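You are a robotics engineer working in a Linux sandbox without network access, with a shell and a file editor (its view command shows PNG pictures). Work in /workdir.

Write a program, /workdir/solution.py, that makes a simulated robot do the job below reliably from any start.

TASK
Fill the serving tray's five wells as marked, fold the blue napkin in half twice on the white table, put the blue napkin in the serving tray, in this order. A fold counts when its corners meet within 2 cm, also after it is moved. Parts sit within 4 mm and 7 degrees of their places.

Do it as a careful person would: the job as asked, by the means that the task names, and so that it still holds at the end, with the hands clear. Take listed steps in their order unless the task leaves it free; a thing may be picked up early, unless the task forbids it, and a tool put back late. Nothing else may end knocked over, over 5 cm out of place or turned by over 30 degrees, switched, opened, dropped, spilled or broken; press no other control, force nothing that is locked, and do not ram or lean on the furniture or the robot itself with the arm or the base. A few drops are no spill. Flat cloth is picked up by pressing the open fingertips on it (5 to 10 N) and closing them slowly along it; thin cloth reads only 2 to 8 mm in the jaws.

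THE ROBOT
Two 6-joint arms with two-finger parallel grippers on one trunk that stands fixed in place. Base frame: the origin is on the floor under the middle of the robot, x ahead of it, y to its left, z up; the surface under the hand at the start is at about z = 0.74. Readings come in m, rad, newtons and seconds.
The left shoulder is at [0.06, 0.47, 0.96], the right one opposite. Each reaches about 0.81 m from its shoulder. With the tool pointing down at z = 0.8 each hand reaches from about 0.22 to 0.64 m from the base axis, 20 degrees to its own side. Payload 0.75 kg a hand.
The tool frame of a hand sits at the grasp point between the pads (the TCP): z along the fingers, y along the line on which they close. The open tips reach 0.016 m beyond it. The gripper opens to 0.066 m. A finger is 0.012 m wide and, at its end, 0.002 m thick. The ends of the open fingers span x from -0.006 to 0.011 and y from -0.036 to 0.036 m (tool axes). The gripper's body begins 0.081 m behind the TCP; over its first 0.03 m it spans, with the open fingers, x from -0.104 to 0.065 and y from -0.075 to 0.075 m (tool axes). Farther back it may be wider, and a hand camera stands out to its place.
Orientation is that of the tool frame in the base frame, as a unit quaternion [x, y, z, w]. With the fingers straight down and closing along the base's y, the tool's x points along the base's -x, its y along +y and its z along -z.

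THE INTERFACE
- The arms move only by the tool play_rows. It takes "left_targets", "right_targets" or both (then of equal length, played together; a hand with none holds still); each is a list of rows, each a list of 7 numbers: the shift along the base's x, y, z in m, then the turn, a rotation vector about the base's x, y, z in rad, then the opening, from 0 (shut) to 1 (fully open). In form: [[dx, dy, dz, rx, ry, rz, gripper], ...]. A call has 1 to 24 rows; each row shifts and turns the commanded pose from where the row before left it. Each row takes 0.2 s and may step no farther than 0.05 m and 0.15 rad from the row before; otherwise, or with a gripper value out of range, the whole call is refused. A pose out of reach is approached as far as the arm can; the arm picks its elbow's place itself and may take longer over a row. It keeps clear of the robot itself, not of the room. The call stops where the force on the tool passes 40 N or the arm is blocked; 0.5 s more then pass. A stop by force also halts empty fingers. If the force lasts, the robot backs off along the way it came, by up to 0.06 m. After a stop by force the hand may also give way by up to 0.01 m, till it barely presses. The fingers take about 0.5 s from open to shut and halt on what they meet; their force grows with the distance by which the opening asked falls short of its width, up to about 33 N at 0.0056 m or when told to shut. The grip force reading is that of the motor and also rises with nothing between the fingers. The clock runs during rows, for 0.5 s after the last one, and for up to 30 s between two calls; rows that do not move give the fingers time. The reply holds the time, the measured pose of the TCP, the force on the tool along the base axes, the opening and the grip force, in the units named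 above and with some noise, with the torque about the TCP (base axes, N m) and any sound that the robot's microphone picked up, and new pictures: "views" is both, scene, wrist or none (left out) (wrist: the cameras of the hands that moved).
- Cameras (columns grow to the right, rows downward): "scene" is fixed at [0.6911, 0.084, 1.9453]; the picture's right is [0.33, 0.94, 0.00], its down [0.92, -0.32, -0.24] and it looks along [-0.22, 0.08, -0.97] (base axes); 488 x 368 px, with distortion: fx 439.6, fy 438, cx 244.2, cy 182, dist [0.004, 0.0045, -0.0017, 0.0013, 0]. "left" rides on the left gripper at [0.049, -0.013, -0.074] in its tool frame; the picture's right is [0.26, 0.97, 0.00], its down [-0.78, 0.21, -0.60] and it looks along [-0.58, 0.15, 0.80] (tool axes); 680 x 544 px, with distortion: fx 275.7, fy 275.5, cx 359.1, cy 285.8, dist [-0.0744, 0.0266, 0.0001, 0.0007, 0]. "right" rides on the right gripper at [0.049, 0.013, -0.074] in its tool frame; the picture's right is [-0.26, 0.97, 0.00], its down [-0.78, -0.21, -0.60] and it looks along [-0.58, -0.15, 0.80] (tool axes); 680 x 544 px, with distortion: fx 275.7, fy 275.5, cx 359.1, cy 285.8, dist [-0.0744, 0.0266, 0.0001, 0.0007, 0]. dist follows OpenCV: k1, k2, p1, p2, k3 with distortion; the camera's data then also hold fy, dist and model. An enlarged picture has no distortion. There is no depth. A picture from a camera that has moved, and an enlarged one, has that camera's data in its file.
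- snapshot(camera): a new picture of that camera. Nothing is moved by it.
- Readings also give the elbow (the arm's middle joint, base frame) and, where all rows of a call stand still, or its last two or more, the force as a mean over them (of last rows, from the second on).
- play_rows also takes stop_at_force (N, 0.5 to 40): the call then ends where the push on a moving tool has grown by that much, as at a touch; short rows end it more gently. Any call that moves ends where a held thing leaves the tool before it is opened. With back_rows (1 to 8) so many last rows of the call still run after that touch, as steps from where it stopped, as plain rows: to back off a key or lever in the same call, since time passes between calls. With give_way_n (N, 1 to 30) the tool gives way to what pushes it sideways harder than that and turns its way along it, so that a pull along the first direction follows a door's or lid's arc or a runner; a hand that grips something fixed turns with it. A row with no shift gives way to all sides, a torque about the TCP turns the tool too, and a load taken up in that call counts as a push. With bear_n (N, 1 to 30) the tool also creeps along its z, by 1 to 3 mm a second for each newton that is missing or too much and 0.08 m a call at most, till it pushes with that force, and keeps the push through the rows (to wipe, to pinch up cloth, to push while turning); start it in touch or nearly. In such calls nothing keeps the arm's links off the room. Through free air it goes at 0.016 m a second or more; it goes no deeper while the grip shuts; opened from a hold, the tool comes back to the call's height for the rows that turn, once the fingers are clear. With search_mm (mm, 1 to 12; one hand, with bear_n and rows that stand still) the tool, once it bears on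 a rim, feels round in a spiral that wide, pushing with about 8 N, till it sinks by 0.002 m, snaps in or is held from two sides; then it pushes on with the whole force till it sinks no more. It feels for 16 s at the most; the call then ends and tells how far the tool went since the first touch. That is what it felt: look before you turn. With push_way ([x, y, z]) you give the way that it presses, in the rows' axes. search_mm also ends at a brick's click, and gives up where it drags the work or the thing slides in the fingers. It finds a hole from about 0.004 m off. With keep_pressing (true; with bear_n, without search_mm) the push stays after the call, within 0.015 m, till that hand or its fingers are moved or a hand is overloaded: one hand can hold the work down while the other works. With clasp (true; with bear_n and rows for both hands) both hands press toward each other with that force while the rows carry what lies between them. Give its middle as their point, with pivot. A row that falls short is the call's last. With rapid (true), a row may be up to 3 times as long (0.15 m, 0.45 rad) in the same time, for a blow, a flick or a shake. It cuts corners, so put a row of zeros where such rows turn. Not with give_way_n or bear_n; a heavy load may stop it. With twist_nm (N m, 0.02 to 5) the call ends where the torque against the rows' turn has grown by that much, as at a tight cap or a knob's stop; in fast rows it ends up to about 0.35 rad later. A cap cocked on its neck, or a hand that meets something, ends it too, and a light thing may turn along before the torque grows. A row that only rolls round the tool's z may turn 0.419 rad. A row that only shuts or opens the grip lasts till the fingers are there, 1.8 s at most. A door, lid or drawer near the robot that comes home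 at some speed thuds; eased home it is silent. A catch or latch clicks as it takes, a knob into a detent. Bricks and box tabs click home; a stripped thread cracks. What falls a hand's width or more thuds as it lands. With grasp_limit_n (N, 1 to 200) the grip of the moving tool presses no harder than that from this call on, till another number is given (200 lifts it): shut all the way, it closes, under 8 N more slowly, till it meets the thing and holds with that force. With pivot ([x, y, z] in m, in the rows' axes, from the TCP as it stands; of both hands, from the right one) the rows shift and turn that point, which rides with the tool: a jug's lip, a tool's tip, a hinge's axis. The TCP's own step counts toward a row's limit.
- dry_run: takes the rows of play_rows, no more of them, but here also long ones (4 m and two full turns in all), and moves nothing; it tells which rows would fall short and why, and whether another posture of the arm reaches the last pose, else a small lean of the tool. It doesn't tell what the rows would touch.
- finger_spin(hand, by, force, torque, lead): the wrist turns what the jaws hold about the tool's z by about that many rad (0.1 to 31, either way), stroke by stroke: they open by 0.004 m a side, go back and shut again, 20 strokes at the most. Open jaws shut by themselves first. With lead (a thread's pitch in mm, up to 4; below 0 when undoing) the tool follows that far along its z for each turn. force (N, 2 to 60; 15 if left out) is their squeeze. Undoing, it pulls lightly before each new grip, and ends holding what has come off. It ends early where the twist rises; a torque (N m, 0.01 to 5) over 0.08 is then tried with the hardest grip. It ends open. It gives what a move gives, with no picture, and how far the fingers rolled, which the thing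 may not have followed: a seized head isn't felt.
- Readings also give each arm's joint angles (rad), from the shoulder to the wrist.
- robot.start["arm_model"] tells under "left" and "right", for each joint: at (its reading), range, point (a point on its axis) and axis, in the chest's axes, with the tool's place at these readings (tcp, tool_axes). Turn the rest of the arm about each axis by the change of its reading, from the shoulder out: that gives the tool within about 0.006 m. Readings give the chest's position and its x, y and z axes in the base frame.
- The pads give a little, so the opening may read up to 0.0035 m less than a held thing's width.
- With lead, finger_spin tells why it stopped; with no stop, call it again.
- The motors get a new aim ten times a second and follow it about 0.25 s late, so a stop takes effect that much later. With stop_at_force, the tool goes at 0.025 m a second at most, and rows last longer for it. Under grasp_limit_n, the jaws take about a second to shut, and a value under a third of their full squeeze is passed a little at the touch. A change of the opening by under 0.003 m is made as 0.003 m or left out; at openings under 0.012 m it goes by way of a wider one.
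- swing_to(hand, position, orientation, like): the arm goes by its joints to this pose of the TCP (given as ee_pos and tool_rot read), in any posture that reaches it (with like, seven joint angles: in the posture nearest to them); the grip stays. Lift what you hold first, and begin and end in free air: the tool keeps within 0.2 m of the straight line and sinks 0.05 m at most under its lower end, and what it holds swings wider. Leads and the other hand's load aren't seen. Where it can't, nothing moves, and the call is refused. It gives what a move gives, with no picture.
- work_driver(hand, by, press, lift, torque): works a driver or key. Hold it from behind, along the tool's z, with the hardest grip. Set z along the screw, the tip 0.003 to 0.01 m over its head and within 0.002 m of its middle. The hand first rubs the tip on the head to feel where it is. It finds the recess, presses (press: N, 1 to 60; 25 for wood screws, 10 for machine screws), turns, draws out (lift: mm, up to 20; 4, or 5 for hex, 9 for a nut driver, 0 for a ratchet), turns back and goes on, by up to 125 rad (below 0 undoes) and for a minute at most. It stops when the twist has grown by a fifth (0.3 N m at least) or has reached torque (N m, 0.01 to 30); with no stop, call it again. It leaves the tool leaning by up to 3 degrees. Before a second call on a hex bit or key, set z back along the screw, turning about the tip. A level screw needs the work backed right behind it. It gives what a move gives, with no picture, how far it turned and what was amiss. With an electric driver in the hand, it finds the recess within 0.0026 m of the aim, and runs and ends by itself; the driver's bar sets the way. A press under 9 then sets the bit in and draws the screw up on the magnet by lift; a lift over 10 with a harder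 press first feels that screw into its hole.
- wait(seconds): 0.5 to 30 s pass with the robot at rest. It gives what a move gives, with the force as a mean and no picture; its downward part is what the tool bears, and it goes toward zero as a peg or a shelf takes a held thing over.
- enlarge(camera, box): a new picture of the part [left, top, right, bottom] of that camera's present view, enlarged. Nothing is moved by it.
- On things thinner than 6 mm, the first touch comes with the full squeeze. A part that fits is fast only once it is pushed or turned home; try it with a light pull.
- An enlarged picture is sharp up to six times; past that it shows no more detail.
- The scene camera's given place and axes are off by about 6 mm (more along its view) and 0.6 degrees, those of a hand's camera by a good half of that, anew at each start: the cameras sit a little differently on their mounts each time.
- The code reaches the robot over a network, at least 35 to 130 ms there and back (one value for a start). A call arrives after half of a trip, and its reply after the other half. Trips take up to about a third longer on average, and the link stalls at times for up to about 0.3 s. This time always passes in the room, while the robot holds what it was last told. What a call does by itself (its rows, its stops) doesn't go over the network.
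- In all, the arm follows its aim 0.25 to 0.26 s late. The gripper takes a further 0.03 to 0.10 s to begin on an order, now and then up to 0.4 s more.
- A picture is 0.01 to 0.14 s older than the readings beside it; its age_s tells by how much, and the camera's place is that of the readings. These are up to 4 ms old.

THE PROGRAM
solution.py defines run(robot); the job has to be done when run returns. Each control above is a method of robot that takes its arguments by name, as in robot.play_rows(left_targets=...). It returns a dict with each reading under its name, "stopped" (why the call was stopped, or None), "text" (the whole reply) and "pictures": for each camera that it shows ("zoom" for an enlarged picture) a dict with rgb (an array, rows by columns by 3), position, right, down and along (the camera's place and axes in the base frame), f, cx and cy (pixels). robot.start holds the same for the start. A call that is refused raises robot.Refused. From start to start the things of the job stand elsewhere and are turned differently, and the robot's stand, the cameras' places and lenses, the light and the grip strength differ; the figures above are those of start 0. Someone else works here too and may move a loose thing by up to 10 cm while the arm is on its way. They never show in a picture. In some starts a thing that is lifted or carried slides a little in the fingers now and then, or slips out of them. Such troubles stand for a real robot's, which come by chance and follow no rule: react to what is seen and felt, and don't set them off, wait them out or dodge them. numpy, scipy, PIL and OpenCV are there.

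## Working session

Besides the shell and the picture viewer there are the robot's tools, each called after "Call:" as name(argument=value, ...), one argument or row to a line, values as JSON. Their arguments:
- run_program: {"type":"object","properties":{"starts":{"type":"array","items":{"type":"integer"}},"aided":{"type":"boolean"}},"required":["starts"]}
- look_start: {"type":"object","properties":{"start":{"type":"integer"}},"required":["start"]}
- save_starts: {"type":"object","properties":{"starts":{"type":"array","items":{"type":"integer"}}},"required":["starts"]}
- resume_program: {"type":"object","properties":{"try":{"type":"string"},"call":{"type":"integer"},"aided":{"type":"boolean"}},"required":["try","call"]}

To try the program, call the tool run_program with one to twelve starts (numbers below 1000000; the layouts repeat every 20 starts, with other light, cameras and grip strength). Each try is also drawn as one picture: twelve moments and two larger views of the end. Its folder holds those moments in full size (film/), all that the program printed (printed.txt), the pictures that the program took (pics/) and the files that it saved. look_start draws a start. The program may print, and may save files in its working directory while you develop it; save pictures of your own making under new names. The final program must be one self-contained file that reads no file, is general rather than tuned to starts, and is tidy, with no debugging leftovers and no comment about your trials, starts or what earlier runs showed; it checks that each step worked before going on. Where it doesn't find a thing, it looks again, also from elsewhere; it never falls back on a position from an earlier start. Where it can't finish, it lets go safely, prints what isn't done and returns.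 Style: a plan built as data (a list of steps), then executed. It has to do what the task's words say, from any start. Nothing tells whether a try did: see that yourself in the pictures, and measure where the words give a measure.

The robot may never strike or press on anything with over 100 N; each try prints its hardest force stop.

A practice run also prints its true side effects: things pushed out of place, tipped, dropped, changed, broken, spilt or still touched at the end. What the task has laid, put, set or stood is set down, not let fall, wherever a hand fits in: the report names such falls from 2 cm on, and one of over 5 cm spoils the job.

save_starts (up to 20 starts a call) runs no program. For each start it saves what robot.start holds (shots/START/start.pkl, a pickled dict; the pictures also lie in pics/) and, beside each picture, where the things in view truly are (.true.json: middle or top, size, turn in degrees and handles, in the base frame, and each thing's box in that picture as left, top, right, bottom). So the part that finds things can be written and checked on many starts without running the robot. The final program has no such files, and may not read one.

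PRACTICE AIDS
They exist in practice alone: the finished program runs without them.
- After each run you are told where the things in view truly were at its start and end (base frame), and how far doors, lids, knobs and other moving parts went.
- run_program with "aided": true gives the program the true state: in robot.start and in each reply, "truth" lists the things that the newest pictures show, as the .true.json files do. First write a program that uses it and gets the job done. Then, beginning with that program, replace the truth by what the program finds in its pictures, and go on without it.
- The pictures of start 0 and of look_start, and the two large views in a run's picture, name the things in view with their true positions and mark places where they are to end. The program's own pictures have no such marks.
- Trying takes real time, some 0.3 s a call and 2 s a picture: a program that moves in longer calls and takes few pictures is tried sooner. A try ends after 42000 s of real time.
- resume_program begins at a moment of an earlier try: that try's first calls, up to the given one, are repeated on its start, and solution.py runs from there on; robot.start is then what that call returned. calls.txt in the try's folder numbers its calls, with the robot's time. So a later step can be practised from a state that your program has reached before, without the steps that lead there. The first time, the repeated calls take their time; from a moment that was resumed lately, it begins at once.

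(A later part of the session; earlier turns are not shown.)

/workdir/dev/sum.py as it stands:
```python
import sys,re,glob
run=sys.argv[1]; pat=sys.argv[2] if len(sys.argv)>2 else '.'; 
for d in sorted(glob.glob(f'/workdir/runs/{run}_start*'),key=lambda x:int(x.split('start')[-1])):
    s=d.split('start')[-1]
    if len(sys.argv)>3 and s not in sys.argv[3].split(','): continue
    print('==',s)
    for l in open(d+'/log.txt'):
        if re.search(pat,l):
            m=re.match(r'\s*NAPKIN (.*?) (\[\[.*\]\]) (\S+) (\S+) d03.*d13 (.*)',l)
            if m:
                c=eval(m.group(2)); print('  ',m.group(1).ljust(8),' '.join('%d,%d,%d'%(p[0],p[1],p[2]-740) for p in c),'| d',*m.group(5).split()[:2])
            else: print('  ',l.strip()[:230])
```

Call:
run_program(
  starts=[0,1,2,3,5,7,10,13,41,44,46,49],
  aided=true,
)

```text
start 0: the program ran to its end; ended at 436 s after 212 calls; force stops 0; side effects: none; picture: runs/055_start0/film.png
truly, at the start (base frame, m): serving tray middle [0.568, 0.34, 0.756], turned 86.0 degrees; juice glass middle [0.585, 0.424, 0.786], turned 86.0 degrees; green dip pot middle [0.676, 0.372, 0.769], turned 86.0 degrees; yellow butter pot middle [0.668, 0.272, 0.767], turned 86.0 degrees; white salt shaker middle [0.571, 0.245, 0.773], turned 86.0 degrees; black pepper shaker middle [0.578, 0.329, 0.773], turned 86.0 degrees; blue napkin middle [0.445, -0.02, 0.74], its own corners [[0.261, 0.169, 0.741], [0.259, -0.194, 0.741], [0.62, -0.203, 0.741], [0.622, 0.161, 0.741]], 100% lying open; white table top [0.52, 0.13, 0.74], turned -90.0 degrees; serving tray top [0.61, 0.337, 0.746], turned 86.0 degrees
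truly, at the end (base frame, m): serving tray middle [0.57, 0.338, 0.756], turned 86.0 degrees; juice glass middle [0.586, 0.422, 0.786], turned 86.0 degrees; green dip pot middle [0.678, 0.371, 0.769], turned 86.0 degrees; yellow butter pot middle [0.445, 0.367, 0.779], turned 29.0 degrees; white salt shaker middle [0.446, 0.421, 0.785], turned -94.0 degrees; black pepper shaker middle [0.452, 0.468, 0.785], turned 131.0 degrees; blue napkin middle [0.445, -0.02, 0.74], its own corners [[0.261, 0.169, 0.741], [0.259, -0.194, 0.741], [0.62, -0.203, 0.741], [0.622, 0.161, 0.741]], 100% lying open; white table top [0.52, 0.13, 0.74], turned -90.0 degrees; serving tray top [0.612, 0.335, 0.746], turned 86.0 degrees; yellow screw cap middle [0.28, -0.493, 0.757], turned 0.0 degrees; blue screw cap middle [0.28, -0.558, 0.757], turned 0.0 degrees; red screw cap middle [0.28, -0.428, 0.757], turned 0.0 degrees; white dripper middle [0.355, -0.501, 0.76], turned 0.0 degrees; white dripper middle [0.355, -0.549, 0.76], turned 0.0 degrees; white dripper middle [0.355, -0.453, 0.76], turned 0.0 degrees; green screw cap middle [0.28, -0.623, 0.757], turned 0.0 degrees
The salt shaker has fallen over.
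Trying again: the salt shaker is caught on the rim.
The pepper shaker has fallen over.
The butter pot has fallen over.
Trying again: the butter pot or the tray has moved.
Trying again: the butter pot or the tray has moved.

start 1: the program ran to its end; ended at 625 s after 256 calls; force stops 0; side effects: none; picture: runs/055_start1/film.png
truly, at the start (base frame, m): serving tray middle [0.503, 0.396, 0.756], turned -98.0 degrees; juice glass middle [0.481, 0.313, 0.786], turned -98.0 degrees; green dip pot middle [0.393, 0.371, 0.769], turned -98.0 degrees; yellow butter pot middle [0.407, 0.47, 0.767], turned -98.0 degrees; white salt shaker middle [0.506, 0.492, 0.773], turned -98.0 degrees; black pepper shaker middle [0.494, 0.407, 0.773], turned -98.0 degrees; blue napkin middle [0.485, -0.081, 0.74], its own corners [[0.329, 0.131, 0.741], [0.28, -0.227, 0.741], [0.633, -0.286, 0.741], [0.685, 0.074, 0.741]], 100% lying open; white table top [0.52, 0.13, 0.74], turned -90.0 degrees; serving tray top [0.462, 0.402, 0.746], turned -98.0 degrees
truly, at the end (base frame, m): serving tray middle [0.503, 0.396, 0.756], turned -98.0 degrees; juice glass middle [0.644, 0.49, 0.798], turned -112.0 degrees; green dip pot middle [0.637, 0.422, 0.781], turned -51.0 degrees; yellow butter pot middle [0.628, 0.358, 0.779], turned -135.0 degrees; white salt shaker middle [0.621, 0.306, 0.785], turned -109.0 degrees; black pepper shaker middle [0.506, 0.338, 0.76], turned 22.0 degrees; blue napkin middle [0.485, -0.081, 0.74], its own corners [[0.329, 0.131, 0.741], [0.28, -0.227, 0.741], [0.633, -0.286, 0.741], [0.685, 0.074, 0.741]], 100% lying open; white table top [0.52, 0.13, 0.74], turned -90.0 degrees; serving tray top [0.462, 0.402, 0.746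], turned -98.0 degrees; yellow screw cap middle [0.28, -0.493, 0.757], turned 0.0 degrees; blue screw cap middle [0.28, -0.558, 0.757], turned 0.0 degrees; red screw cap middle [0.28, -0.428, 0.757], turned 0.0 degrees; white dripper middle [0.355, -0.501, 0.76], turned 0.0 degrees; white dripper middle [0.355, -0.453, 0.76], turned 0.0 degrees; white dripper middle [0.355, -0.549, 0.76], turned 0.0 degrees; green screw cap middle [0.28, -0.623, 0.757], turned 0.0 degrees
The pepper shaker has fallen over.
Trying again: the dip pot or the tray has moved.
The pepper shaker has fallen over.
Trying again: the juice glass or the tray has moved.
The pepper shaker has fallen over.
The pepper shaker has fallen over.
The pepper shaker has fallen over.
The pepper shaker has fallen over.
The pepper shaker has fallen over.
The pepper shaker has fallen over.
Trying again: an arm was stopped on its way (stopped in row 4 (left hand): the held thing left the tool; the commanded pose is now the measured one).
The pepper shaker has fallen over.
Trying again: the pepper shaker is caught on the rim.
Trying again: an arm was stopped on its way (stopped in row 6 (left hand): the held thing left the tool; the commanded pose is now the measured one).

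start 2: the program ran to its end; ended at 391 s after 145 calls; force stops 0; side effects: none; picture: runs/055_start2/film.png
truly, at the start (base frame, m): serving tray middle [0.565, 0.343, 0.756], turned -88.0 degrees; juice glass middle [0.557, 0.258, 0.786], turned -88.0 degrees; green dip pot middle [0.461, 0.3, 0.769], turned -88.0 degrees; yellow butter pot middle [0.458, 0.4, 0.767], turned -88.0 degrees; white salt shaker middle [0.552, 0.438, 0.773], turned -88.0 degrees; black pepper shaker middle [0.554, 0.353, 0.773], turned -88.0 degrees; blue napkin middle [0.442, -0.074, 0.74], its own corners [[0.27, 0.125, 0.741], [0.247, -0.237, 0.741], [0.606, -0.266, 0.741], [0.628, 0.096, 0.741]], 100% lying open; white table top [0.52, 0.13, 0.74], turned -90.0 degrees; serving tray top [0.523, 0.342, 0.746], turned -88.0 degrees
truly, at the end (base frame, m): serving tray middle [0.565, 0.343, 0.756], turned -88.0 degrees; juice glass middle [0.558, 0.258, 0.786], turned -88.0 degrees; green dip pot middle [0.691, 0.39, 0.781], turned -10.0 degrees; yellow butter pot middle [0.458, 0.4, 0.767], turned -88.0 degrees; white salt shaker middle [0.694, 0.275, 0.785], turned 46.0 degrees; black pepper shaker middle [0.696, 0.228, 0.785], turned -61.0 degrees; blue napkin middle [0.442, -0.074, 0.74], its own corners [[0.27, 0.125, 0.741], [0.247, -0.237, 0.741], [0.606, -0.266, 0.741], [0.628, 0.096, 0.741]], 100% lying open; white table top [0.52, 0.13, 0.74], turned -90.0 degrees; serving tray top [0.523, 0.342, 0.746], turned -88.0 degrees; yellow screw cap middle [0.28, -0.493, 0.757], turned 0.0 degrees; blue screw cap middle [0.28, -0.558, 0.757], turned 0.0 degrees; red screw cap middle [0.28, -0.428, 0.757], turned 0.0 degrees; white dripper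 middle [0.355, -0.501, 0.76], turned 0.0 degrees; white dripper middle [0.355, -0.453, 0.76], turned 0.0 degrees; white dripper middle [0.355, -0.549, 0.76], turned 0.0 degrees; green screw cap middle [0.28, -0.623, 0.757], turned 0.0 degrees
The pepper shaker has fallen over.
The pepper shaker has fallen over.
The dip pot has fallen over.
The salt shaker has fallen over.

start 3: the program ran to its end; ended at 617 s after 246 calls; force stops 0; side effects: none; picture: runs/055_start3/film.png
truly, at the start (base frame, m): serving tray middle [0.558, 0.372, 0.756], turned -77.0 degrees; juice glass middle [0.567, 0.287, 0.786], turned -77.0 degrees; green dip pot middle [0.464, 0.31, 0.769], turned -77.0 degrees; yellow butter pot middle [0.442, 0.408, 0.767], turned -77.0 degrees; white salt shaker middle [0.527, 0.463, 0.773], turned -77.0 degrees; black pepper shaker middle [0.546, 0.38, 0.773], turned -77.0 degrees; blue napkin middle [0.495, -0.02, 0.74], its own corners [[0.311, 0.169, 0.741], [0.309, -0.194, 0.741], [0.67, -0.203, 0.741], [0.672, 0.161, 0.741]], 100% lying open; white table top [0.57, 0.13, 0.74], turned -90.0 degrees; serving tray top [0.517, 0.363, 0.746], turned -77.0 degrees
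truly, at the end (base frame, m): serving tray middle [0.557, 0.373, 0.756], turned -77.0 degrees; juice glass middle [0.659, 0.51, 0.798], turned -52.0 degrees; green dip pot middle [0.672, 0.443, 0.781], turned -66.0 degrees; yellow butter pot middle [0.687, 0.381, 0.779], turned 29.0 degrees; white salt shaker middle [0.697, 0.331, 0.785], turned 139.0 degrees; black pepper shaker middle [0.709, 0.282, 0.785], turned 90.0 degrees; blue napkin middle [0.495, -0.02, 0.74], its own corners [[0.311, 0.169, 0.741], [0.309, -0.194, 0.741], [0.67, -0.203, 0.741], [0.672, 0.161, 0.741]], 100% lying open; white table top [0.57, 0.13, 0.74], turned -90.0 degrees; serving tray top [0.517, 0.364, 0.746], turned -77.0 degrees; yellow screw cap middle [0.33, -0.493, 0.757], turned 0.0 degrees; blue screw cap middle [0.33, -0.558, 0.757], turned 0.0 degrees; red screw cap middle [0.33, -0.428, 0.757], turned 0.0 degrees; green screw cap middle [0.33, -0.623, 0.757], turned 0.0 degrees; white dripper middle [0.405, -0.501, 0.76], turned 0.0 degrees; white dripper middle [0.405, -0.549, 0.76], turned 0.0 degrees; white dripper middle [0.405, -0.453, 0.76], turned 0.0 degrees
The salt shaker has fallen over.
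The pepper shaker has fallen over.
Trying again: the butter pot is caught on the rim.
The pepper shaker has fallen over.
The pepper shaker has fallen over.
Trying again: the juice glass is caught on the rim.
The pepper shaker has fallen over.
The pepper shaker has fallen over.
The pepper shaker has fallen over.
The pepper shaker has fallen over.

start 5: the program ran to its end; ended at 486 s after 171 calls; force stops 0; side effects: none; picture: runs/055_start5/film.png
truly, at the start (base frame, m): serving tray middle [0.476, 0.392, 0.756], turned 81.0 degrees; juice glass middle [0.499, 0.475, 0.786], turned 81.0 degrees; green dip pot middle [0.586, 0.416, 0.769], turned 81.0 degrees; yellow butter pot middle [0.57, 0.317, 0.767], turned 81.0 degrees; white salt shaker middle [0.471, 0.297, 0.773], turned 81.0 degrees; black pepper shaker middle [0.484, 0.381, 0.773], turned 81.0 degrees; blue napkin middle [0.479, -0.053, 0.74], its own corners [[0.296, 0.136, 0.741], [0.293, -0.227, 0.741], [0.653, -0.236, 0.741], [0.656, 0.127, 0.741]], 100% lying open; white table top [0.57, 0.13, 0.74], turned -90.0 degrees; serving tray top [0.517, 0.386, 0.746], turned 81.0 degrees
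truly, at the end (base frame, m): serving tray middle [0.476, 0.392, 0.756], turned 81.0 degrees; juice glass middle [0.333, 0.301, 0.798], turned 45.0 degrees; green dip pot middle [0.342, 0.37, 0.781], turned 69.0 degrees; yellow butter pot middle [0.353, 0.432, 0.779], turned 69.0 degrees; white salt shaker middle [0.36, 0.484, 0.785], turned 118.0 degrees; black pepper shaker middle [0.44, 0.523, 0.769], turned 169.0 degrees; blue napkin middle [0.479, -0.053, 0.74], its own corners [[0.296, 0.136, 0.741], [0.293, -0.227, 0.741], [0.653, -0.236, 0.741], [0.656, 0.127, 0.741]], 100% lying open; white table top [0.57, 0.13, 0.74], turned -90.0 degrees; serving tray top [0.517, 0.386, 0.746], turned 81.0 degrees; yellow screw cap middle [0.33, -0.493, 0.757], turned 0.0 degrees; blue screw cap middle [0.33, -0.558, 0.757], turned 0.0 degrees; red screw cap middle [0.33, -0.428, 0.757], turned 0.0 degrees; green screw cap middle [0.33, -0.623, 0.757], turned 0.0 degrees; white dripper middle [0.405, -0.501, 0.76], turned 0.0 degrees; white dripper middle [0.405, -0.453, 0.76], turned 0.0 degrees; white dripper middle [0.405, -0.549, 0.76], turned 0.0 degrees
The pepper shaker has fallen over.
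The pepper shaker has fallen over.
The pepper shaker has fallen over.
The pepper shaker has fallen over.
The pepper shaker has fallen over.
The pepper shaker has fallen over.
The pepper shaker has fallen over.
The pepper shaker has fallen over.
The pepper shaker has fallen over.
The pepper shaker has fallen over.
The pepper shaker has fallen over.
The pepper shaker has fallen over.

start 7: the program ran to its end; ended at 404 s after 164 calls; force stops 0; side effects: none; picture: runs/055_start7/film.png
truly, at the start (base frame, m): serving tray middle [0.461, 0.385, 0.756], turned 177.0 degrees; juice glass middle [0.377, 0.399, 0.786], turned 177.0 degrees; green dip pot middle [0.427, 0.492, 0.769], turned 177.0 degrees; yellow butter pot middle [0.526, 0.487, 0.767], turned 177.0 degrees; white salt shaker middle [0.557, 0.39, 0.773], turned 177.0 degrees; black pepper shaker middle [0.472, 0.394, 0.773], turned 177.0 degrees; blue napkin middle [0.481, -0.078, 0.74], its own corners [[0.306, 0.119, 0.741], [0.288, -0.244, 0.741], [0.647, -0.268, 0.741], [0.665, 0.094, 0.741]], 100% lying open; white table top [0.57, 0.13, 0.74], turned -90.0 degrees; serving tray top [0.463, 0.426, 0.746], turned 177.0 degrees
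truly, at the end (base frame, m): serving tray middle [0.461, 0.385, 0.756], turned 177.0 degrees; juice glass middle [0.566, 0.25, 0.798], turned 75.0 degrees; green dip pot middle [0.426, 0.492, 0.769], turned 177.0 degrees; yellow butter pot middle [0.526, 0.487, 0.767], turned 177.0 degrees; white salt shaker middle [0.379, 0.262, 0.785], turned 147.0 degrees; black pepper shaker middle [0.334, 0.264, 0.785], turned -154.0 degrees; blue napkin middle [0.481, -0.078, 0.74], its own corners [[0.306, 0.119, 0.741], [0.288, -0.244, 0.741], [0.647, -0.268, 0.741], [0.665, 0.094, 0.741]], 100% lying open; white table top [0.57, 0.13, 0.74], turned -90.0 degrees; serving tray top [0.463, 0.426, 0.746], turned 177.0 degrees; yellow screw cap middle [0.33, -0.493, 0.757], turned 0.0 degrees; blue screw cap middle [0.33, -0.558, 0.757], turned 0.0 degrees; red screw cap middle [0.33, -0.428, 0.757], turned 0.0 degrees; green screw cap middle [0.33, -0.623, 0.757], turned 0.0 degrees; white dripper middle [0.405, -0.501, 0.76], turned 0.0 degrees; white dripper middle [0.405, -0.453, 0.76], turned 0.0 degrees; white dripper middle [0.405, -0.549, 0.76], turned 0.0 degrees
The pepper shaker has fallen over.
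The pepper shaker has fallen over.
The salt shaker has fallen over.
The juice glass has fallen over.

start 10: the program ran to its end; ended at 703 s after 345 calls; force stops 1, the hardest at 40 N; side effects: none; picture: runs/055_start10/film.png
truly, at the start (base frame, m): serving tray middle [0.608, 0.373, 0.756], turned -12.0 degrees; juice glass middle [0.69, 0.347, 0.786], turned -12.0 degrees; green dip pot middle [0.627, 0.263, 0.769], turned -12.0 degrees; yellow butter pot middle [0.529, 0.283, 0.767], turned -12.0 degrees; white salt shaker middle [0.513, 0.383, 0.773], turned -12.0 degrees; black pepper shaker middle [0.597, 0.366, 0.773], turned -12.0 degrees; blue napkin middle [0.506, -0.069, 0.74], its own corners [[0.336, 0.132, 0.741], [0.309, -0.229, 0.741], [0.667, -0.263, 0.741], [0.695, 0.099, 0.741]], 100% lying open; white table top [0.57, 0.13, 0.74], turned -90.0 degrees; serving tray top [0.6, 0.333, 0.746], turned -12.0 degrees
truly, at the end (base frame, m): serving tray middle [0.612, 0.375, 0.756], turned -12.0 degrees; juice glass middle [0.528, 0.523, 0.798], turned 97.0 degrees; green dip pot middle [0.63, 0.262, 0.769], turned -11.0 degrees; yellow butter pot middle [0.531, 0.285, 0.767], turned -12.0 degrees; white salt shaker middle [0.709, 0.484, 0.785], turned 149.0 degrees; black pepper shaker middle [0.756, 0.474, 0.785], turned 145.0 degrees; blue napkin middle [0.506, -0.069, 0.74], its own corners [[0.336, 0.132, 0.741], [0.309, -0.229, 0.741], [0.667, -0.263, 0.741], [0.695, 0.099, 0.741]], 100% lying open; white table top [0.57, 0.13, 0.74], turned -90.0 degrees; serving tray top [0.603, 0.334, 0.746], turned -12.0 degrees; yellow screw cap middle [0.33, -0.493, 0.757], turned 0.0 degrees; blue screw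 cap middle [0.33, -0.558, 0.757], turned 0.0 degrees; red screw cap middle [0.33, -0.428, 0.757], turned 0.0 degrees; green screw cap middle [0.33, -0.623, 0.757], turned 0.0 degrees; white dripper middle [0.405, -0.501, 0.76], turned 0.0 degrees; white dripper middle [0.405, -0.549, 0.76], turned 0.0 degrees; dripper stand middle [0.405, -0.525, 0.748], turned -90.0 degrees
The pepper shaker has fallen over.
The pepper shaker has fallen over.
Trying again: the pepper shaker is caught on the rim.
Trying again: the pepper shaker is caught on the rim.
Trying again: the pepper shaker is caught on the rim.
Trying again: the pepper shaker is caught on the rim.
The salt shaker has fallen over.
The salt shaker has fallen over.
The salt shaker has fallen over.
Trying again: the salt shaker is caught on the rim.
The juice glass has fallen over.

start 13: the program ran to its end; ended at 329 s after 143 calls; force stops 0; side effects: none; picture: runs/055_start13/film.png
truly, at the start (base frame, m): serving tray middle [0.611, 0.399, 0.756], turned 2.0 degrees; juice glass middle [0.696, 0.392, 0.786], turned 2.0 degrees; green dip pot middle [0.655, 0.296, 0.769], turned 2.0 degrees; yellow butter pot middle [0.555, 0.292, 0.767], turned 2.0 degrees; white salt shaker middle [0.516, 0.385, 0.773], turned 2.0 degrees; black pepper shaker middle [0.601, 0.388, 0.773], turned 2.0 degrees; blue napkin middle [0.434, -0.015, 0.74], its own corners [[0.254, 0.178, 0.741], [0.245, -0.185, 0.741], [0.605, -0.201, 0.741], [0.614, 0.162, 0.741]], 100% lying open; white table top [0.52, 0.18, 0.74], turned -90.0 degrees; serving tray top [0.612, 0.357, 0.746], turned 2.0 degrees
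truly, at the end (base frame, m): serving tray middle [0.611, 0.399, 0.756], turned 2.0 degrees; juice glass middle [0.493, 0.521, 0.798], turned 105.0 degrees; green dip pot middle [0.655, 0.296, 0.769], turned 2.0 degrees; yellow butter pot middle [0.555, 0.291, 0.767], turned 2.0 degrees; white salt shaker middle [0.68, 0.531, 0.785], turned 36.0 degrees; black pepper shaker middle [0.725, 0.531, 0.785], turned -163.0 degrees; blue napkin middle [0.434, -0.015, 0.74], its own corners [[0.254, 0.178, 0.741], [0.245, -0.185, 0.741], [0.605, -0.201, 0.741], [0.614, 0.162, 0.741]], 100% lying open; white table top [0.52, 0.18, 0.74], turned -90.0 degrees; serving tray top [0.612, 0.357, 0.746], turned 2.0 degrees; blue screw cap middle [0.28, -0.508, 0.757], turned 0.0 degrees; yellow screw cap middle [0.28, -0.443, 0.757], turned 0.0 degrees; green screw cap middle [0.28, -0.573, 0.757], turned 0.0 degrees; white dripper middle [0.355, -0.499, 0.76], turned 0.0 degrees; white dripper middle [0.355, -0.547, 0.76], turned 0.0 degrees; white dripper middle [0.355, -0.451, 0.76], turned 0.0 degrees; red screw cap middle [0.28, -0.378, 0.757], turned 0.0 degrees
The pepper shaker has fallen over.
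The pepper shaker has fallen over.
The salt shaker has fallen over.
The juice glass has fallen over.

start 41: the program ran to its end; ended at 332 s after 141 calls; force stops 0; side effects: none; picture: runs/055_start41/film.png
truly, at the start (base frame, m): serving tray middle [0.503, 0.396, 0.756], turned -98.0 degrees; juice glass middle [0.481, 0.313, 0.786], turned -98.0 degrees; green dip pot middle [0.393, 0.371, 0.769], turned -98.0 degrees; yellow butter pot middle [0.407, 0.47, 0.767], turned -98.0 degrees; white salt shaker middle [0.506, 0.492, 0.773], turned -98.0 degrees; black pepper shaker middle [0.494, 0.407, 0.773], turned -98.0 degrees; blue napkin middle [0.485, -0.081, 0.74], its own corners [[0.329, 0.131, 0.741], [0.28, -0.227, 0.741], [0.633, -0.286, 0.741], [0.685, 0.074, 0.741]], 100% lying open; white table top [0.52, 0.13, 0.74], turned -90.0 degrees; serving tray top [0.462, 0.402, 0.746], turned -98.0 degrees
truly, at the end (base frame, m): serving tray middle [0.503, 0.396, 0.756], turned -98.0 degrees; juice glass middle [0.483, 0.314, 0.786], turned -100.0 degrees; green dip pot middle [0.635, 0.42, 0.781], turned 148.0 degrees; yellow butter pot middle [0.407, 0.47, 0.767], turned -98.0 degrees; white salt shaker middle [0.619, 0.306, 0.785], turned 168.0 degrees; black pepper shaker middle [0.613, 0.26, 0.785], turned -52.0 degrees; blue napkin middle [0.485, -0.081, 0.74], its own corners [[0.329, 0.131, 0.741], [0.28, -0.227, 0.741], [0.633, -0.286, 0.741], [0.685, 0.074, 0.741]], 100% lying open; white table top [0.52, 0.13, 0.74], turned -90.0 degrees; serving tray top [0.462, 0.402, 0.746], turned -98.0 degrees; yellow screw cap middle [0.28, -0.493, 0.757], turned 0.0 degrees; blue screw cap middle [0.28, -0.558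, 0.757], turned 0.0 degrees; red screw cap middle [0.28, -0.428, 0.757], turned 0.0 degrees; white dripper middle [0.355, -0.501, 0.76], turned 0.0 degrees; white dripper middle [0.355, -0.453, 0.76], turned 0.0 degrees; white dripper middle [0.355, -0.549, 0.76], turned 0.0 degrees; green screw cap middle [0.28, -0.623, 0.757], turned 0.0 degrees
The pepper shaker has fallen over.
The salt shaker has fallen over.

start 44: the program ran to its end; ended at 341 s after 146 calls; force stops 0; side effects: none; picture: runs/055_start44/film.png
truly, at the start (base frame, m): serving tray middle [0.465, 0.354, 0.756], turned -94.0 degrees; juice glass middle [0.45, 0.27, 0.786], turned -94.0 degrees; green dip pot middle [0.358, 0.321, 0.769], turned -94.0 degrees; yellow butter pot middle [0.364, 0.421, 0.767], turned -94.0 degrees; white salt shaker middle [0.461, 0.45, 0.773], turned -94.0 degrees; black pepper shaker middle [0.456, 0.365, 0.773], turned -94.0 degrees; blue napkin middle [0.477, -0.009, 0.74], its own corners [[0.269, 0.152, 0.741], [0.318, -0.206, 0.741], [0.675, -0.165, 0.741], [0.626, 0.194, 0.741]], 100% lying open; white table top [0.57, 0.13, 0.74], turned -90.0 degrees; serving tray top [0.424, 0.357, 0.746], turned -94.0 degrees
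truly, at the end (base frame, m): serving tray middle [0.465, 0.354, 0.756], turned -94.0 degrees; juice glass middle [0.45, 0.27, 0.786], turned -94.0 degrees; green dip pot middle [0.596, 0.39, 0.781], turned 23.0 degrees; yellow butter pot middle [0.364, 0.421, 0.767], turned -94.0 degrees; white salt shaker middle [0.588, 0.274, 0.785], turned -107.0 degrees; black pepper shaker middle [0.585, 0.227, 0.785], turned -166.0 degrees; blue napkin middle [0.477, -0.009, 0.74], its own corners [[0.269, 0.152, 0.741], [0.318, -0.206, 0.741], [0.675, -0.165, 0.741], [0.626, 0.194, 0.741]], 100% lying open; white table top [0.57, 0.13, 0.74], turned -90.0 degrees; serving tray top [0.424, 0.357, 0.746], turned -94.0 degrees; yellow screw cap middle [0.33, -0.493, 0.757], turned 0.0 degrees; blue screw cap middle [0.33, -0.558, 0.757], turned 0.0 degrees; red screw cap middle [0.33, -0.428, 0.757], turned 0.0 degrees; green screw cap middle [0.33, -0.623, 0.757], turned 0.0 degrees; white dripper middle [0.405, -0.501, 0.76], turned 0.0 degrees; white dripper middle [0.405, -0.453, 0.76], turned 0.0 degrees; white dripper middle [0.405, -0.549, 0.76], turned 0.0 degrees
The pepper shaker has fallen over.
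The pepper shaker has fallen over.
The dip pot has fallen over.
The salt shaker has fallen over.

start 46: the program ran to its end; ended at 418 s after 189 calls; force stops 3, the hardest at 40 N; side effects: none; picture: runs/055_start46/film.png
truly, at the start (base frame, m): serving tray middle [0.495, 0.377, 0.756], turned -93.0 degrees; juice glass middle [0.481, 0.293, 0.786], turned -93.0 degrees; green dip pot middle [0.388, 0.342, 0.769], turned -93.0 degrees; yellow butter pot middle [0.392, 0.442, 0.767], turned -93.0 degrees; white salt shaker middle [0.489, 0.472, 0.773], turned -93.0 degrees; black pepper shaker middle [0.485, 0.387, 0.773], turned -93.0 degrees; blue napkin middle [0.468, 0.057, 0.741], its own corners [[0.271, 0.231, 0.741], [0.298, -0.131, 0.741], [0.656, -0.11, 0.741], [0.628, 0.22, 0.777]], 100% lying open; white table top [0.52, 0.18, 0.74], turned -90.0 degrees; serving tray top [0.453, 0.379, 0.746], turned -93.0 degrees
truly, at the end (base frame, m): serving tray middle [0.495, 0.377, 0.756], turned -93.0 degrees; juice glass middle [0.627, 0.484, 0.798], turned 31.0 degrees; green dip pot middle [0.388, 0.342, 0.769], turned -93.0 degrees; yellow butter pot middle [0.389, 0.442, 0.767], turned -91.0 degrees; white salt shaker middle [0.62, 0.299, 0.785], turned 95.0 degrees; black pepper shaker middle [0.618, 0.25, 0.785], turned 80.0 degrees; blue napkin middle [0.468, 0.057, 0.741], its own corners [[0.271, 0.231, 0.741], [0.298, -0.131, 0.741], [0.656, -0.11, 0.741], [0.628, 0.22, 0.777]], 100% lying open; white table top [0.52, 0.18, 0.74], turned -90.0 degrees; serving tray top [0.453, 0.379, 0.746], turned -93.0 degrees; blue screw cap middle [0.28, -0.508, 0.757], turned 0.0 degrees; yellow screw cap middle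 [0.28, -0.443, 0.757], turned 0.0 degrees; green screw cap middle [0.28, -0.573, 0.757], turned 0.0 degrees; white dripper middle [0.355, -0.499, 0.76], turned 0.0 degrees; white dripper middle [0.355, -0.451, 0.76], turned 0.0 degrees; white dripper middle [0.355, -0.547, 0.76], turned 0.0 degrees; red screw cap middle [0.28, -0.378, 0.757], turned 0.0 degrees
The pepper shaker has fallen over.
The pepper shaker has fallen over.
The salt shaker has fallen over.
Trying again: the salt shaker is caught on the rim.
Trying again: the juice glass or the tray has moved.

start 49: the program ran to its end; ended at 618 s after 268 calls; force stops 0; side effects: none; picture: runs/055_start49/film.png
truly, at the start (base frame, m): serving tray middle [0.446, 0.347, 0.756], turned -91.0 degrees; juice glass middle [0.434, 0.262, 0.786], turned -91.0 degrees; green dip pot middle [0.34, 0.309, 0.769], turned -91.0 degrees; yellow butter pot middle [0.342, 0.409, 0.767], turned -91.0 degrees; white salt shaker middle [0.438, 0.442, 0.773], turned -91.0 degrees; black pepper shaker middle [0.436, 0.357, 0.773], turned -91.0 degrees; blue napkin middle [0.462, -0.107, 0.74], its own corners [[0.293, 0.095, 0.741], [0.264, -0.267, 0.741], [0.623, -0.302, 0.741], [0.651, 0.06, 0.741]], 100% lying open; white table top [0.52, 0.08, 0.74], turned -90.0 degrees; serving tray top [0.405, 0.348, 0.746], turned -91.0 degrees
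truly, at the end (base frame, m): serving tray middle [0.447, 0.346, 0.756], turned -91.0 degrees; juice glass middle [0.578, 0.456, 0.798], turned -58.0 degrees; green dip pot middle [0.576, 0.385, 0.781], turned -102.0 degrees; yellow butter pot middle [0.574, 0.323, 0.779], turned -94.0 degrees; white salt shaker middle [0.575, 0.27, 0.785], turned -100.0 degrees; black pepper shaker middle [0.571, 0.223, 0.785], turned -108.0 degrees; blue napkin middle [0.462, -0.107, 0.74], its own corners [[0.293, 0.095, 0.741], [0.264, -0.267, 0.741], [0.623, -0.302, 0.741], [0.651, 0.06, 0.741]], 100% lying open; white table top [0.52, 0.08, 0.74], turned -90.0 degrees; serving tray top [0.406, 0.347, 0.746], turned -91.0 degrees; red screw cap middle [0.28, -0.478, 0.757], turned 0.0 degrees; yellow screw cap middle [0.28, -0.543, 0.757], turned 0.0 degrees; blue screw cap middle [0.28, -0.608, 0.757], turned 0.0 degrees; white dripper middle [0.355, -0.503, 0.76], turned 0.0 degrees; white dripper middle [0.355, -0.551, 0.76], turned 0.0 degrees; white dripper middle [0.355, -0.599, 0.76], turned 0.0 degrees; dripper stand middle [0.355, -0.575, 0.748], turned -90.0 degrees
The pepper shaker has fallen over.
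Trying again: the salt shaker or the tray has moved.
The pepper shaker has fallen over.
The pepper shaker has fallen over.
Trying again: the juice glass is caught on the rim.
The pepper shaker has fallen over.
The pepper shaker has fallen over.
The pepper shaker has fallen over.
The pepper shaker has fallen over.
The pepper shaker has fallen over.
Trying again: the pepper shaker or the tray has moved.
Trying again: the pepper shaker is caught on the rim.
```

```bash
cd /workdir && python3 dev/sum.py 055 'STEP|KNOCK|RESULT|TROUBLE|CRASH|NOT SEATED|lying sighted|pick lean' 1,5,3 | cut -c1-190
```

```text
== 1
   STEP pepper shaker 5
   KNOCKED pepper shaker 18 ([0.394, 0.292, 0.768], 69) ([398, 288, 759], True)
   lying sighted 0.62 [  4.4 -10.6   0.   -0.   -0.  217.5]
   NOT SEATED the dip pot or the tray has moved
   lying sighted 0.59 [  4.8 -11.6   0.   -0.   -0.  250.5]
   NOT SEATED the juice glass or the tray has moved
   lying sighted 0.58 [  3.7 -11.    0.   -0.   -0.  208.5]
   lying sighted 0.57 [  3.4 -10.6   0.   -0.   -0.  196.5]
   lying sighted 0.57 [  5.8 -11.    0.   -0.   -0.  267. ]
   lying sighted 0.58 [  6.  -10.6   0.   -0.   -0.  261. ]
   lying sighted 0.73 [ 1.3 -1.7  0.  -0.  -0.  12. ]
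   lying sighted 0.67 [ -4.3  -6.    0.    0.    0.  -12. ]
   pick lean 32.0 [393, 343, 766] [-57.  39. 132.] place lean 49.0 [394, 313, 786] [39. 78. 32.] width 0.026
   lying sighted 0.46 [-0.1  1.   0.  -0.  -0.  22.5]
   NOT SEATED an arm was stopped on its way (stopped in row 4 (left hand): the held thing left the tool; the commanded pose is now the measured one)
   lying sighted 0.79 [ 0.7 -0.4  0.   0.   0.  -1.5]
   pick lean 32.0 [392, 360, 766] [  56.   39. -134.] place lean 49.0 [400, 356, 786] [-34.  81. -29.] width 0.026
   lying sighted 0.5 [-0.7 -0.9  0.   0.   0.  -4.5]
   NOT SEATED the pepper shaker is caught on the rim
   NOT SEATED an arm was stopped on its way (stopped in row 6 (left hand): the held thing left the tool; the commanded pose is now the measured one)
   TROUBLE the pepper shaker is not in its well ([0.506, 0.338, 0.76], 90)
   STEP salt shaker 256
   STEP juice glass 256
== 3
   STEP salt shaker 5
   KNOCKED salt shaker 17 ([0.491, 0.435, 0.76], 90) ([484, 424, 759], True)
   lying sighted 0.9 [-0.9  0.3  0.  -0.  -0.  15. ]
   pick lean 32.0 [488, 435, 766] [  30.   67. -136.] place lean 49.0 [511, 446, 786] [89. 42. 41.] width 0.026
   lying sighted 0.64 [  0.1   0.    0.    0.    0.  -24. ]
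   RESULT salt shaker ([0.698, 0.33, 0.785], 0)
   STEP pepper shaker 48
   KNOCKED pepper shaker 61 ([0.549, 0.503, 0.771], 58) ([544, 493, 771], True)
   lying sighted 0.57 [-1.9  1.7  0.   0.   0.  25.5]
   NOT SEATED the butter pot is caught on the rim
   lying sighted 0.58 [-2.7  1.3  0.  -0.  -0.  61.5]
   lying sighted 0.58 [-2.1  1.2  0.   0.   0.  42. ]
   NOT SEATED the juice glass is caught on the rim
   lying sighted 0.57 [-1.9  1.3  0.   0.  -0.  43.5]
   lying sighted 0.69 [-1.2  0.6  0.  -0.  -0.   1.5]
   lying sighted 0.8 [-0.5  0.   0.  -0.  -0.  18. ]
   pick lean 30.0 [557, 473, 762] [-41.  49. -73.] place lean 30.0 [510, 450, 762] [-29.  67. -48.] width 0.026 RELAY
   lying sighted 0.8 [-0.8 -0.1  0.  -0.  -0.  18. ]
   lying sighted 0.78 [ -2.5  -0.1   0.   -0.    0.  -91.5]
   pick lean 26.0 [502, 462, 763] [36. 48. 66.] place lean 55.0 [511, 449, 791] [-47.  85. 137.] width 0.026
   lying sighted 0.74 [ 0.6 -0.5  0.  -0.   0.  -6. ]
   RESULT pepper shaker ([0.709, 0.282, 0.785], 0)
   STEP butter pot 246
== 5
   STEP pepper shaker 5
   KNOCKED pepper shaker 17 ([0.443, 0.527, 0.77], 60) ([452, 542, 773], True)
   lying sighted 0.58 [  -0.8    1.8   -3.7 -101.7  -26.    -1.5]
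   lying sighted 0.57 [  -0.5    2.2   -3.7 -101.5  -26.9  -12. ]
   lying sighted 0.57 [  -1.     1.7   -3.7 -101.5  -26.9   10.5]
   lying sighted 0.57 [  -0.7    1.6   -3.7 -101.5  -26.9   -3. ]
   lying sighted 0.58 [  -0.3    1.9   -3.7 -101.7  -26.1  -19.5]
   lying sighted 0.56 [ 0.3 -1.8  0.  -0.  -0.  -6. ]
   lying sighted 0.57 [  0.   -1.5   0.   -0.   -0.  -12. ]
   lying sighted 0.58 [  0.3  -1.5   0.   -0.   -0.  -25.5]
   lying sighted 0.57 [   0.     3.    -7.8 -205.1  -44.9  -34.4]
   lying sighted 0.56 [  -4.9    0.3   -4.1 -104.3  -13.1  143.9]
   lying sighted 0.58 [  1.1   0.4  -2.9 -68.7 -13.5 -31.5]
   lying sighted 0.57 [  1.    1.1  -2.9 -68.6 -14.  -51. ]
   TROUBLE the pepper shaker is not in its well ([0.44, 0.523, 0.769], 64)
   STEP dip pot 171
   STEP salt shaker 171
```

```bash
cd /workdir && grep -n "_MATCH" src/d_tray_see.py | head -3; for d in runs/04[0-9]_start* runs/05[0-4]_start*; do if [ -f $d/printed.txt ] && grep -q "well" $d/log.txt $d/printed.txt 2>/dev/null && ! grep -q KNOCK $d/log.txt 2>/dev/null; then echo "$d $(grep -c 'fallen over' $d/printed.txt) $(grep -c 'left the tool' $d/printed.txt)"; fi; done | awk '{n++; if($2>0){f++; print}; if($3>0)s++} END {print n, "tries", f, "fallen", s, "slip"}'; python3 dev/sum.py 055 'ends|lying sighted|spotted pepper' 5 | head -14 | cut -c1-190; python3 dev/pic2.py 3 520 055:5:left:24,38 055:1:left:26
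```

```text
27:FAINT_MATCH, LEAST_MATCH, FAIR_MATCH, SURE_MATCH, WHITE_SHARE = 0.22, 0.3, 0.38, 0.68, 0.8
317:    best = (LEAST_MATCH, None)
334:            if best[0] > SURE_MATCH:
runs/050_start63 2 3
runs/054_start125 5 0
runs/054_start130 2 1
runs/054_start131 2 1
runs/054_start136 1 1
runs/054_start154 6 0
52 tries 6 fallen 10 slip
== 5
   spotted pepper shaker spot_standing True 0.8 [491.9 395.8 799.5]
   spotted pepper shaker spot_standing True 0.4 [455.1 545.2 799.5]
   ends [(1.42, 0.69, 104, 52), (0.16, 0.41, -75, 90)]
   ends [(1.42, 0.69, 104, 52), (0.12, 0.46, -70, 90)]
   spotted pepper shaker spot_lying True 0.61 [446.8 563.  789.2]
   spotted pepper shaker spot_standing False 0.3 [390.7 307.6 799.5]
   ends [(1.41, 0.69, 104, 50), (0.21, 0.46, -76, 90)]
   ends [(1.42, 0.69, 104, 50), (0.16, 0.44, -75, 90)]
   spotted pepper shaker spot_lying False 0.61 [447.1 562.1 790.4]
   ends [(1.64, 0.58, 104, 56), (1.31, 0.47, -81, 90)]
   lying sighted 0.58 [  -0.8    1.8   -3.7 -101.7  -26.    -1.5]
   spotted pepper shaker spot_standing True 0.4 [455.1 545.1 799.5]
   ends [(1.43, 0.7, 105, 50), (0.23, 0.46, -77, 90)]
```

View /workdir/dev/t.png

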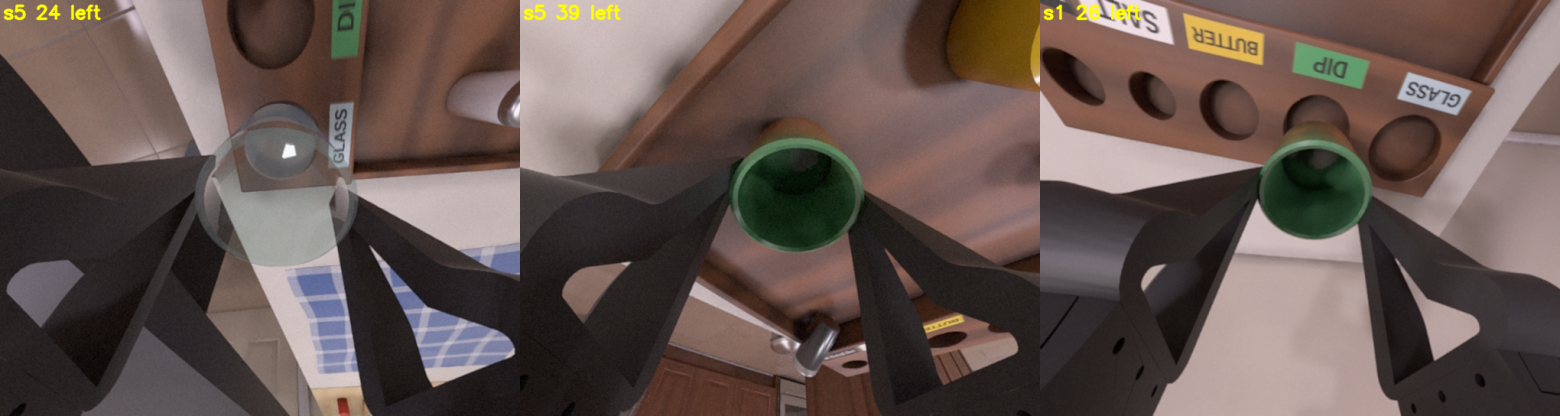

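```bash
cd /workdir && grep -n -B4 -A4 "rake" runs/055_start5/log.txt | cut -c1-170 | head -60; sed -n 1,60p src/d_tray_see.py
```

```text
330-[90] t=242.2 (396) | l [452.9 540.7 844.7] e[0.5 1.3 2.1] F[2. 0. 3.] w14.1 
331-    bearings left 93 0.63 0.7 [ 0.2 -0.   0.6  0.7  1.2  1. ] [ 0.1 -0.   0.1]
332-[91] t=243.3 (396) | l [451.7 539.8 813. ] e[-0.7  0.3  0.4] F[2. 0. 4.] w14.1 
333-[92] t=246.8 (400) | l [453.9 539.9 804. ] e[ 2.2 -0.1 -9. ] F[0. 0. 6.] w14.1 
334:    rake [1, 1, 16] [25, -49, 0]
335-[93] t=249.7 (403) | l [470.1 492.8 784.8] e[ -8.6   1.4 -19.3] F[-8.  0.  3.] w14.1 
336-[94] t=250.9 (404) | l [477.1 490.4 847.2] e[ 7.4 -2.7  2.6] F[-2.  0. -5.] w14.1 
337-[95] t=254.4 (406) | l [ 246.2  557.5 1005.7] e[ 7.  -2.5  6.1] F[5. 2. 2.] w14.1 | r [ 239.6 -500.3  999.7] e[-0.4 -0.3 -0.3] F[ 0. -0.  1.] w66.1 
338-    tray fit 324 0.76 [-0.6 -0.1 -0.2  0.   0.  11.3]
--
361-[101] t=276.6 (457) | l [451.9 536.4 842.7] e[ 2.9 -2.4  1.2] F[2. 0. 3.] w14.4 
362-    bearings left 99 0.66 0.5 [ 0.  -0.2  0.5 -0.   0.7 -0.1] [ 0.  -0.1 -0. ]
363-[102] t=277.6 (458) | l [448.4 540.3 813.4] e[-0.5  1.5  1.9] F[1. 1. 3.] w14.4 
364-[103] t=281.1 (462) | l [449.3 540.5 803.3] e[  0.9   0.  -10.1] F[1. 1. 6.] w14.8 
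365:    rake [0, 2, 17] [26, -48, 0]
366-[104] t=283.9 (465) | l [468.1 493.8 783.9] e[ -7.1   1.2 -19.5] F[-9.  1.  3.] w14.4 
367-[105] t=285.2 (466) | l [477.7 493.9 845. ] e[10.  -0.4  1.3] F[-1.  0. -5.] w14.4 
368-[106] t=288.7 (468) | l [ 247.   556.4 1005.7] e[ 7.8 -3.6  6.1] F[4. 1. 2.] w14.4 | r [ 239.9 -500.9  999.9] e[-0.1 -0.9 -0.1] F[-1. -1. -3.] w66.1 
369-    tray fit 327 0.77 [-0.8 -0.2  0.1  0.   0.  11.4]
--
392-[112] t=310.6 (501) | l [449.6 537.1 844.4] e[ 1.6 -1.   2.9] F[1. 0. 3.] w14.1 
393-    bearings left 103 0.69 0.3 [ 0.   0.3  0.2  0.1  0.5 -0.6] [ 0.   0.1 -0.1]
394-[113] t=311.7 (502) | l [450.1 536.8 814.3] e[ 2.2 -1.4  2.8] F[2. 1. 3.] w14.1 
395-[114] t=315.2 (506) | l [450.4 537.  802. ] e[  0.3   0.1 -12.3] F[0. 1. 6.] w14.4 
396:    rake [2, -1, 15] [27, -48, 0]
397-[115] t=318.0 (509) | l [469.7 489.7 781.7] e[ -6.8   0.4 -20.4] F[-7.  1.  2.] w14.1 
398-[116] t=319.3 (510) | l [473.5 488.4 844.8] e[ 4.2 -1.8  3.4] F[-0.  0. -5.] w14.1 
399-[117] t=322.8 (512) | l [ 248.7  559.9 1006.4] e[ 9.6 -0.1  6.8] F[5. 0. 2.] w14.1 | r [ 240.4 -499.1  999.4] e[ 0.4  0.9 -0.6] F[ 3. -2.  2.] w66.1 
400-    tray fit 326 0.77 [-0.8 -0.2  0.1  0.   0.  11.4]
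--
423-[123] t=344.8 (548) | l [453.6 538.9 847.1] e[5.3 0.9 5.5] F[ 2. -1.  4.] w14.4 
424-    bearings left 101 0.66 0.4 [ 0.2  0.1  0.3 -0.1  0.8 -0.1] [ 0.1  0.  -0. ]
425-[124] t=345.9 (549) | l [450.1 537.8 813.3] e[ 2.  -0.4  1.8] F[3. 1. 4.] w14.4 
426-[125] t=349.3 (553) | l [449.7 537.6 801.8] e[ -0.4  -0.3 -11.5] F[1. 1. 6.] w14.8 
427:    rake [1, 0, 15] [26, -48, 0]
428-[126] t=352.2 (556) | l [468.6 490.7 782. ] e[ -7.2   0.8 -19.9] F[-8.  2.  3.] w14.4 
429-[127] t=353.4 (556) | l [477.7 488.2 845.1] e[ 9.5 -3.   3.3] F[-1.  0. -5.] w14.4 
430-[128] t=357.0 (559) | l [ 247.1  556.8 1005.9] e[ 7.9 -3.2  6.3] F[5. 0. 2.] w14.4 | r [ 240.3 -500.2 1000.2] e[ 0.3 -0.2  0.2] F[-3.  2. -3.] w66.1 
431-    tray fit 327 0.77 [-0.7 -0.1 -0.   0.   0.  11.4]
--
454-[134] t=379.2 (592) | l [451.4 536.6 842.5] e[ 2.8 -1.   1.5] F[ 2. -1.  3.] w14.1 
455-    bearings left 93 0.64 0.5 [ 0.3  0.   0.3 -0.9  0.3  1.2] [0.1 0.  0.2]
456-[135] t=380.3 (593) | l [450.2 538.3 813.3] e[1.7 0.6 2.4] F[1. 1. 3.] w14.1 
457-[136] t=383.8 (597) | l [449.7 538.5 803.1] e[ -0.5   0.  -10.2] F[0. 1. 6.] w14.1 
458:    rake [1, 1, 17] [26, -48, 0]
459-[137] t=386.6 (600) | l [469.2 490.4 783. ] e[ -6.6  -0.3 -20.1] F[-7.  1.  3.] w14.1 
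460-[138] t=387.9 (601) | l [477.1 489.1 845.6] e[ 8.3 -1.8  2.9] F[-1.  1. -4.] w14.1 
461-[139] t=391.4 (603) | l [ 245.4  557.7 1005.8] e[ 6.3 -2.3  6.2] F[5. 1. 3.] w14.1 | r [ 239.8 -500.5 1000.5] e[-0.2 -0.5  0.5] F[ 3. -3.  2.] w66.1 
462-    tray fit 328 0.77 [-0.8 -0.2  0.1  0.   0.  11.4]
--
485-[145] t=411.7 (628) | l [450.1 536.7 843.3] e[ 1.9 -0.6  2.4] F[ 2. -1.  3.] w14.1 
486-    bearings left 99 0.67 0.8 [ 0.1 -0.3  0.7 -0.5  1.2  0.4] [ 0.1 -0.1  0.1]
487-[146] t=412.8 (629) | l [451.7 537.9 812.1] e[3.7 0.5 1.2] F[2. 1. 3.] w14.1 
488-[147] t=416.2 (633) | l [452.7 538.1 803.9] e[ 1.   0.  -8.2] F[1. 1. 6.] w14.1 
489:    rake [4, 1, 18] [27, -48, 0]
490-[148] t=419.1 (636) | l [471.2 490.  784.3] e[ -7.7  -0.3 -19.7] F[-7.  1.  4.] w14.1 
491-[149] t=420.3 (637) | l [478.3 490.  847.5] e[ 7.5 -0.4  3.4] F[-1.  0. -4.] w14.1 
492-[150] t=424.0 (639) | l [ 248.6  558.  1005.7] e[ 9.5 -2.   6.1] F[5. 1. 3.] w14.1 | r [ 240.2 -499.7 1000.2] e[0.2 0.3 0.2] F[-3.  2. -3.] w66.1 
493-    tray fit 325 0.76 [ 1.1  0.7 -0.   0.   0.  11.7]
--


# ---------------------------------------------------------------- seeing the tray and its parts

# The tray's frame lies on the table under its middle, with x along the row of wells and y toward that row.
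TRAY_HALF = np.array([0.1495, 0.165])
BLOCK_Y, BLOCK_TOP, RIM_TOP, FLOOR_TOP, WELL_FLOOR = 0.075, 0.032, 0.0242, 0.006, 0.018
WELL_Y, LABEL_Y, LABEL_HALF = 0.1283, 0.087, np.array([0.02235, 0.00776])
BAY_MIDDLE, BAY_HALF = np.array([0.0, -0.0415, FLOOR_TOP]), np.array([0.141, 0.115])
TRAY_BOXES = np.array([[[-0.15, 0.073, 0], [0.15, 0.165, BLOCK_TOP]], [[-0.15, -0.165, 0], [0.15, -0.156, RIM_TOP]],
                       [[-0.15, -0.165, 0], [-0.141, 0.075, RIM_TOP]], [[0.141, -0.165, 0], [0.15, 0.075, RIM_TOP]],
                       [[-0.15, -0.165, 0], [0.15, 0.165, FLOOR_TOP]]])
WELL_LOOK, SIDE_LOOK = (0.45, 0.5, 0.5, 0.0), (0.5, 0.75, 0.9, 0.5)
CORNER_SIGNS = np.array([[-1, -1], [1, -1], [1, 1], [-1, 1]])

# A part's top is a bright ring as wide as its wall, or a cap with holes; hue is log(red / green) and log(blue / green)
# there. It is held depth below its top. Its well lies behind the label with its name, which has the given look.
Part = namedtuple("Part", "name radius foot height wall holes hue contrast depth well_x well_radius label")
GLASS = Part("juice glass", 0.028, 0.0245, 0.080, 0.0024, 0, (0.05, 0.0), 0.1, 0.009, -0.11246, 0.02733, (-0.46, -0.77, -0.91, 0.4))
DIP = Part("dip pot", 0.025, 0.0215, 0.046, 0.003, 0, (-0.4, -0.3), 0.3, 0.003, -0.04316, 0.02436, (0.09, -0.54, -0.36, 0.25))
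BUTTER = Part("butter pot", 0.0215, 0.018, 0.042, 0.003, 0, (0.15, -0.9), 0.3, 0.003, 0.02012, 0.02084, (-0.64, -0.76, -0.15, 0.35))
SALT = Part("salt shaker", 0.013, 0.013, 0.0535, 0.0, 6, (0.03, 0.0), 0.4, 0.011, 0.07341, 0.01531, (-0.69, -0.91, -1.03, 0.45))
PEPPER = Part("pepper shaker", 0.013, 0.013, 0.0535, 0.0, 3, (0.03, 0.0), 0.4, 0.011, 0.12135, 0.01518, (0.6, 0.43, 0.3, 0.0))
PARTS = (BUTTER, DIP, SALT, PEPPER, GLASS)
HOLE_RING, CAP_RISE = 0.0055, 0.0012
ROLLING_WAYS = np.eye(6)[[0, 1, 5]] * [1, 1, 1, 30, 30, 30]
FAINT_MATCH, LEAST_MATCH, FAIR_MATCH, SURE_MATCH, WHITE_SHARE = 0.22, 0.3, 0.38, 0.68, 0.8


def ring(count):
    angles = np.arange(count) * 2 * np.pi / count
    return np.stack([np.cos(angles), np.sin(angles), 0 * angles], 1)


def standing(part, ground, yaw, slant=0.0):
    """The frame of the part's top when it stands at this point, slanting toward yaw."""
    axes = turn(UP * yaw) @ turn(Y * slant)
    return pose(ground + UP * part.foot * np.sin(slant) + axes[:, 2] * part.height, axes)


def lying(part, ground, yaw):
    """The frame of the part's top when it lies on its side over this point, with its top toward yaw."""
    axes = turn(UP * yaw) @ turn(Y * np.arctan2(part.height, part.radius - part.foot))
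    return pose(ground + UP * (part.radius + part.foot) / 2 + axes[:, 2] * part.height / 2, axes)


def lies(top):
    return top[2, 2] < 0.85


def box_distance(points, boxes):
    beyond = np.maximum(boxes[:, 0] - points[:, None], points[:, None] - boxes[:, 1])
    return np.linalg.norm(np.maximum(beyond, 0), axis=2).min()


def ground_height(points):
    """How high a part stands at these places in the tray's frame: on the table, in the bay, on the block or in a well."""
    on_tray = (abs(points[:, :2]) < TRAY_HALF).all(1)
    in_well = np.min([np.hypot(points[:, 0] - part.well_x, points[:, 1] - WELL_Y) for part in PARTS], 0) < 0.012
    return np.select([in_well, on_tray & (points[:, 1] > BLOCK_Y), on_tray], [WELL_FLOOR + 0.003, BLOCK_TOP, FLOOR_TOP], 0.0)
```

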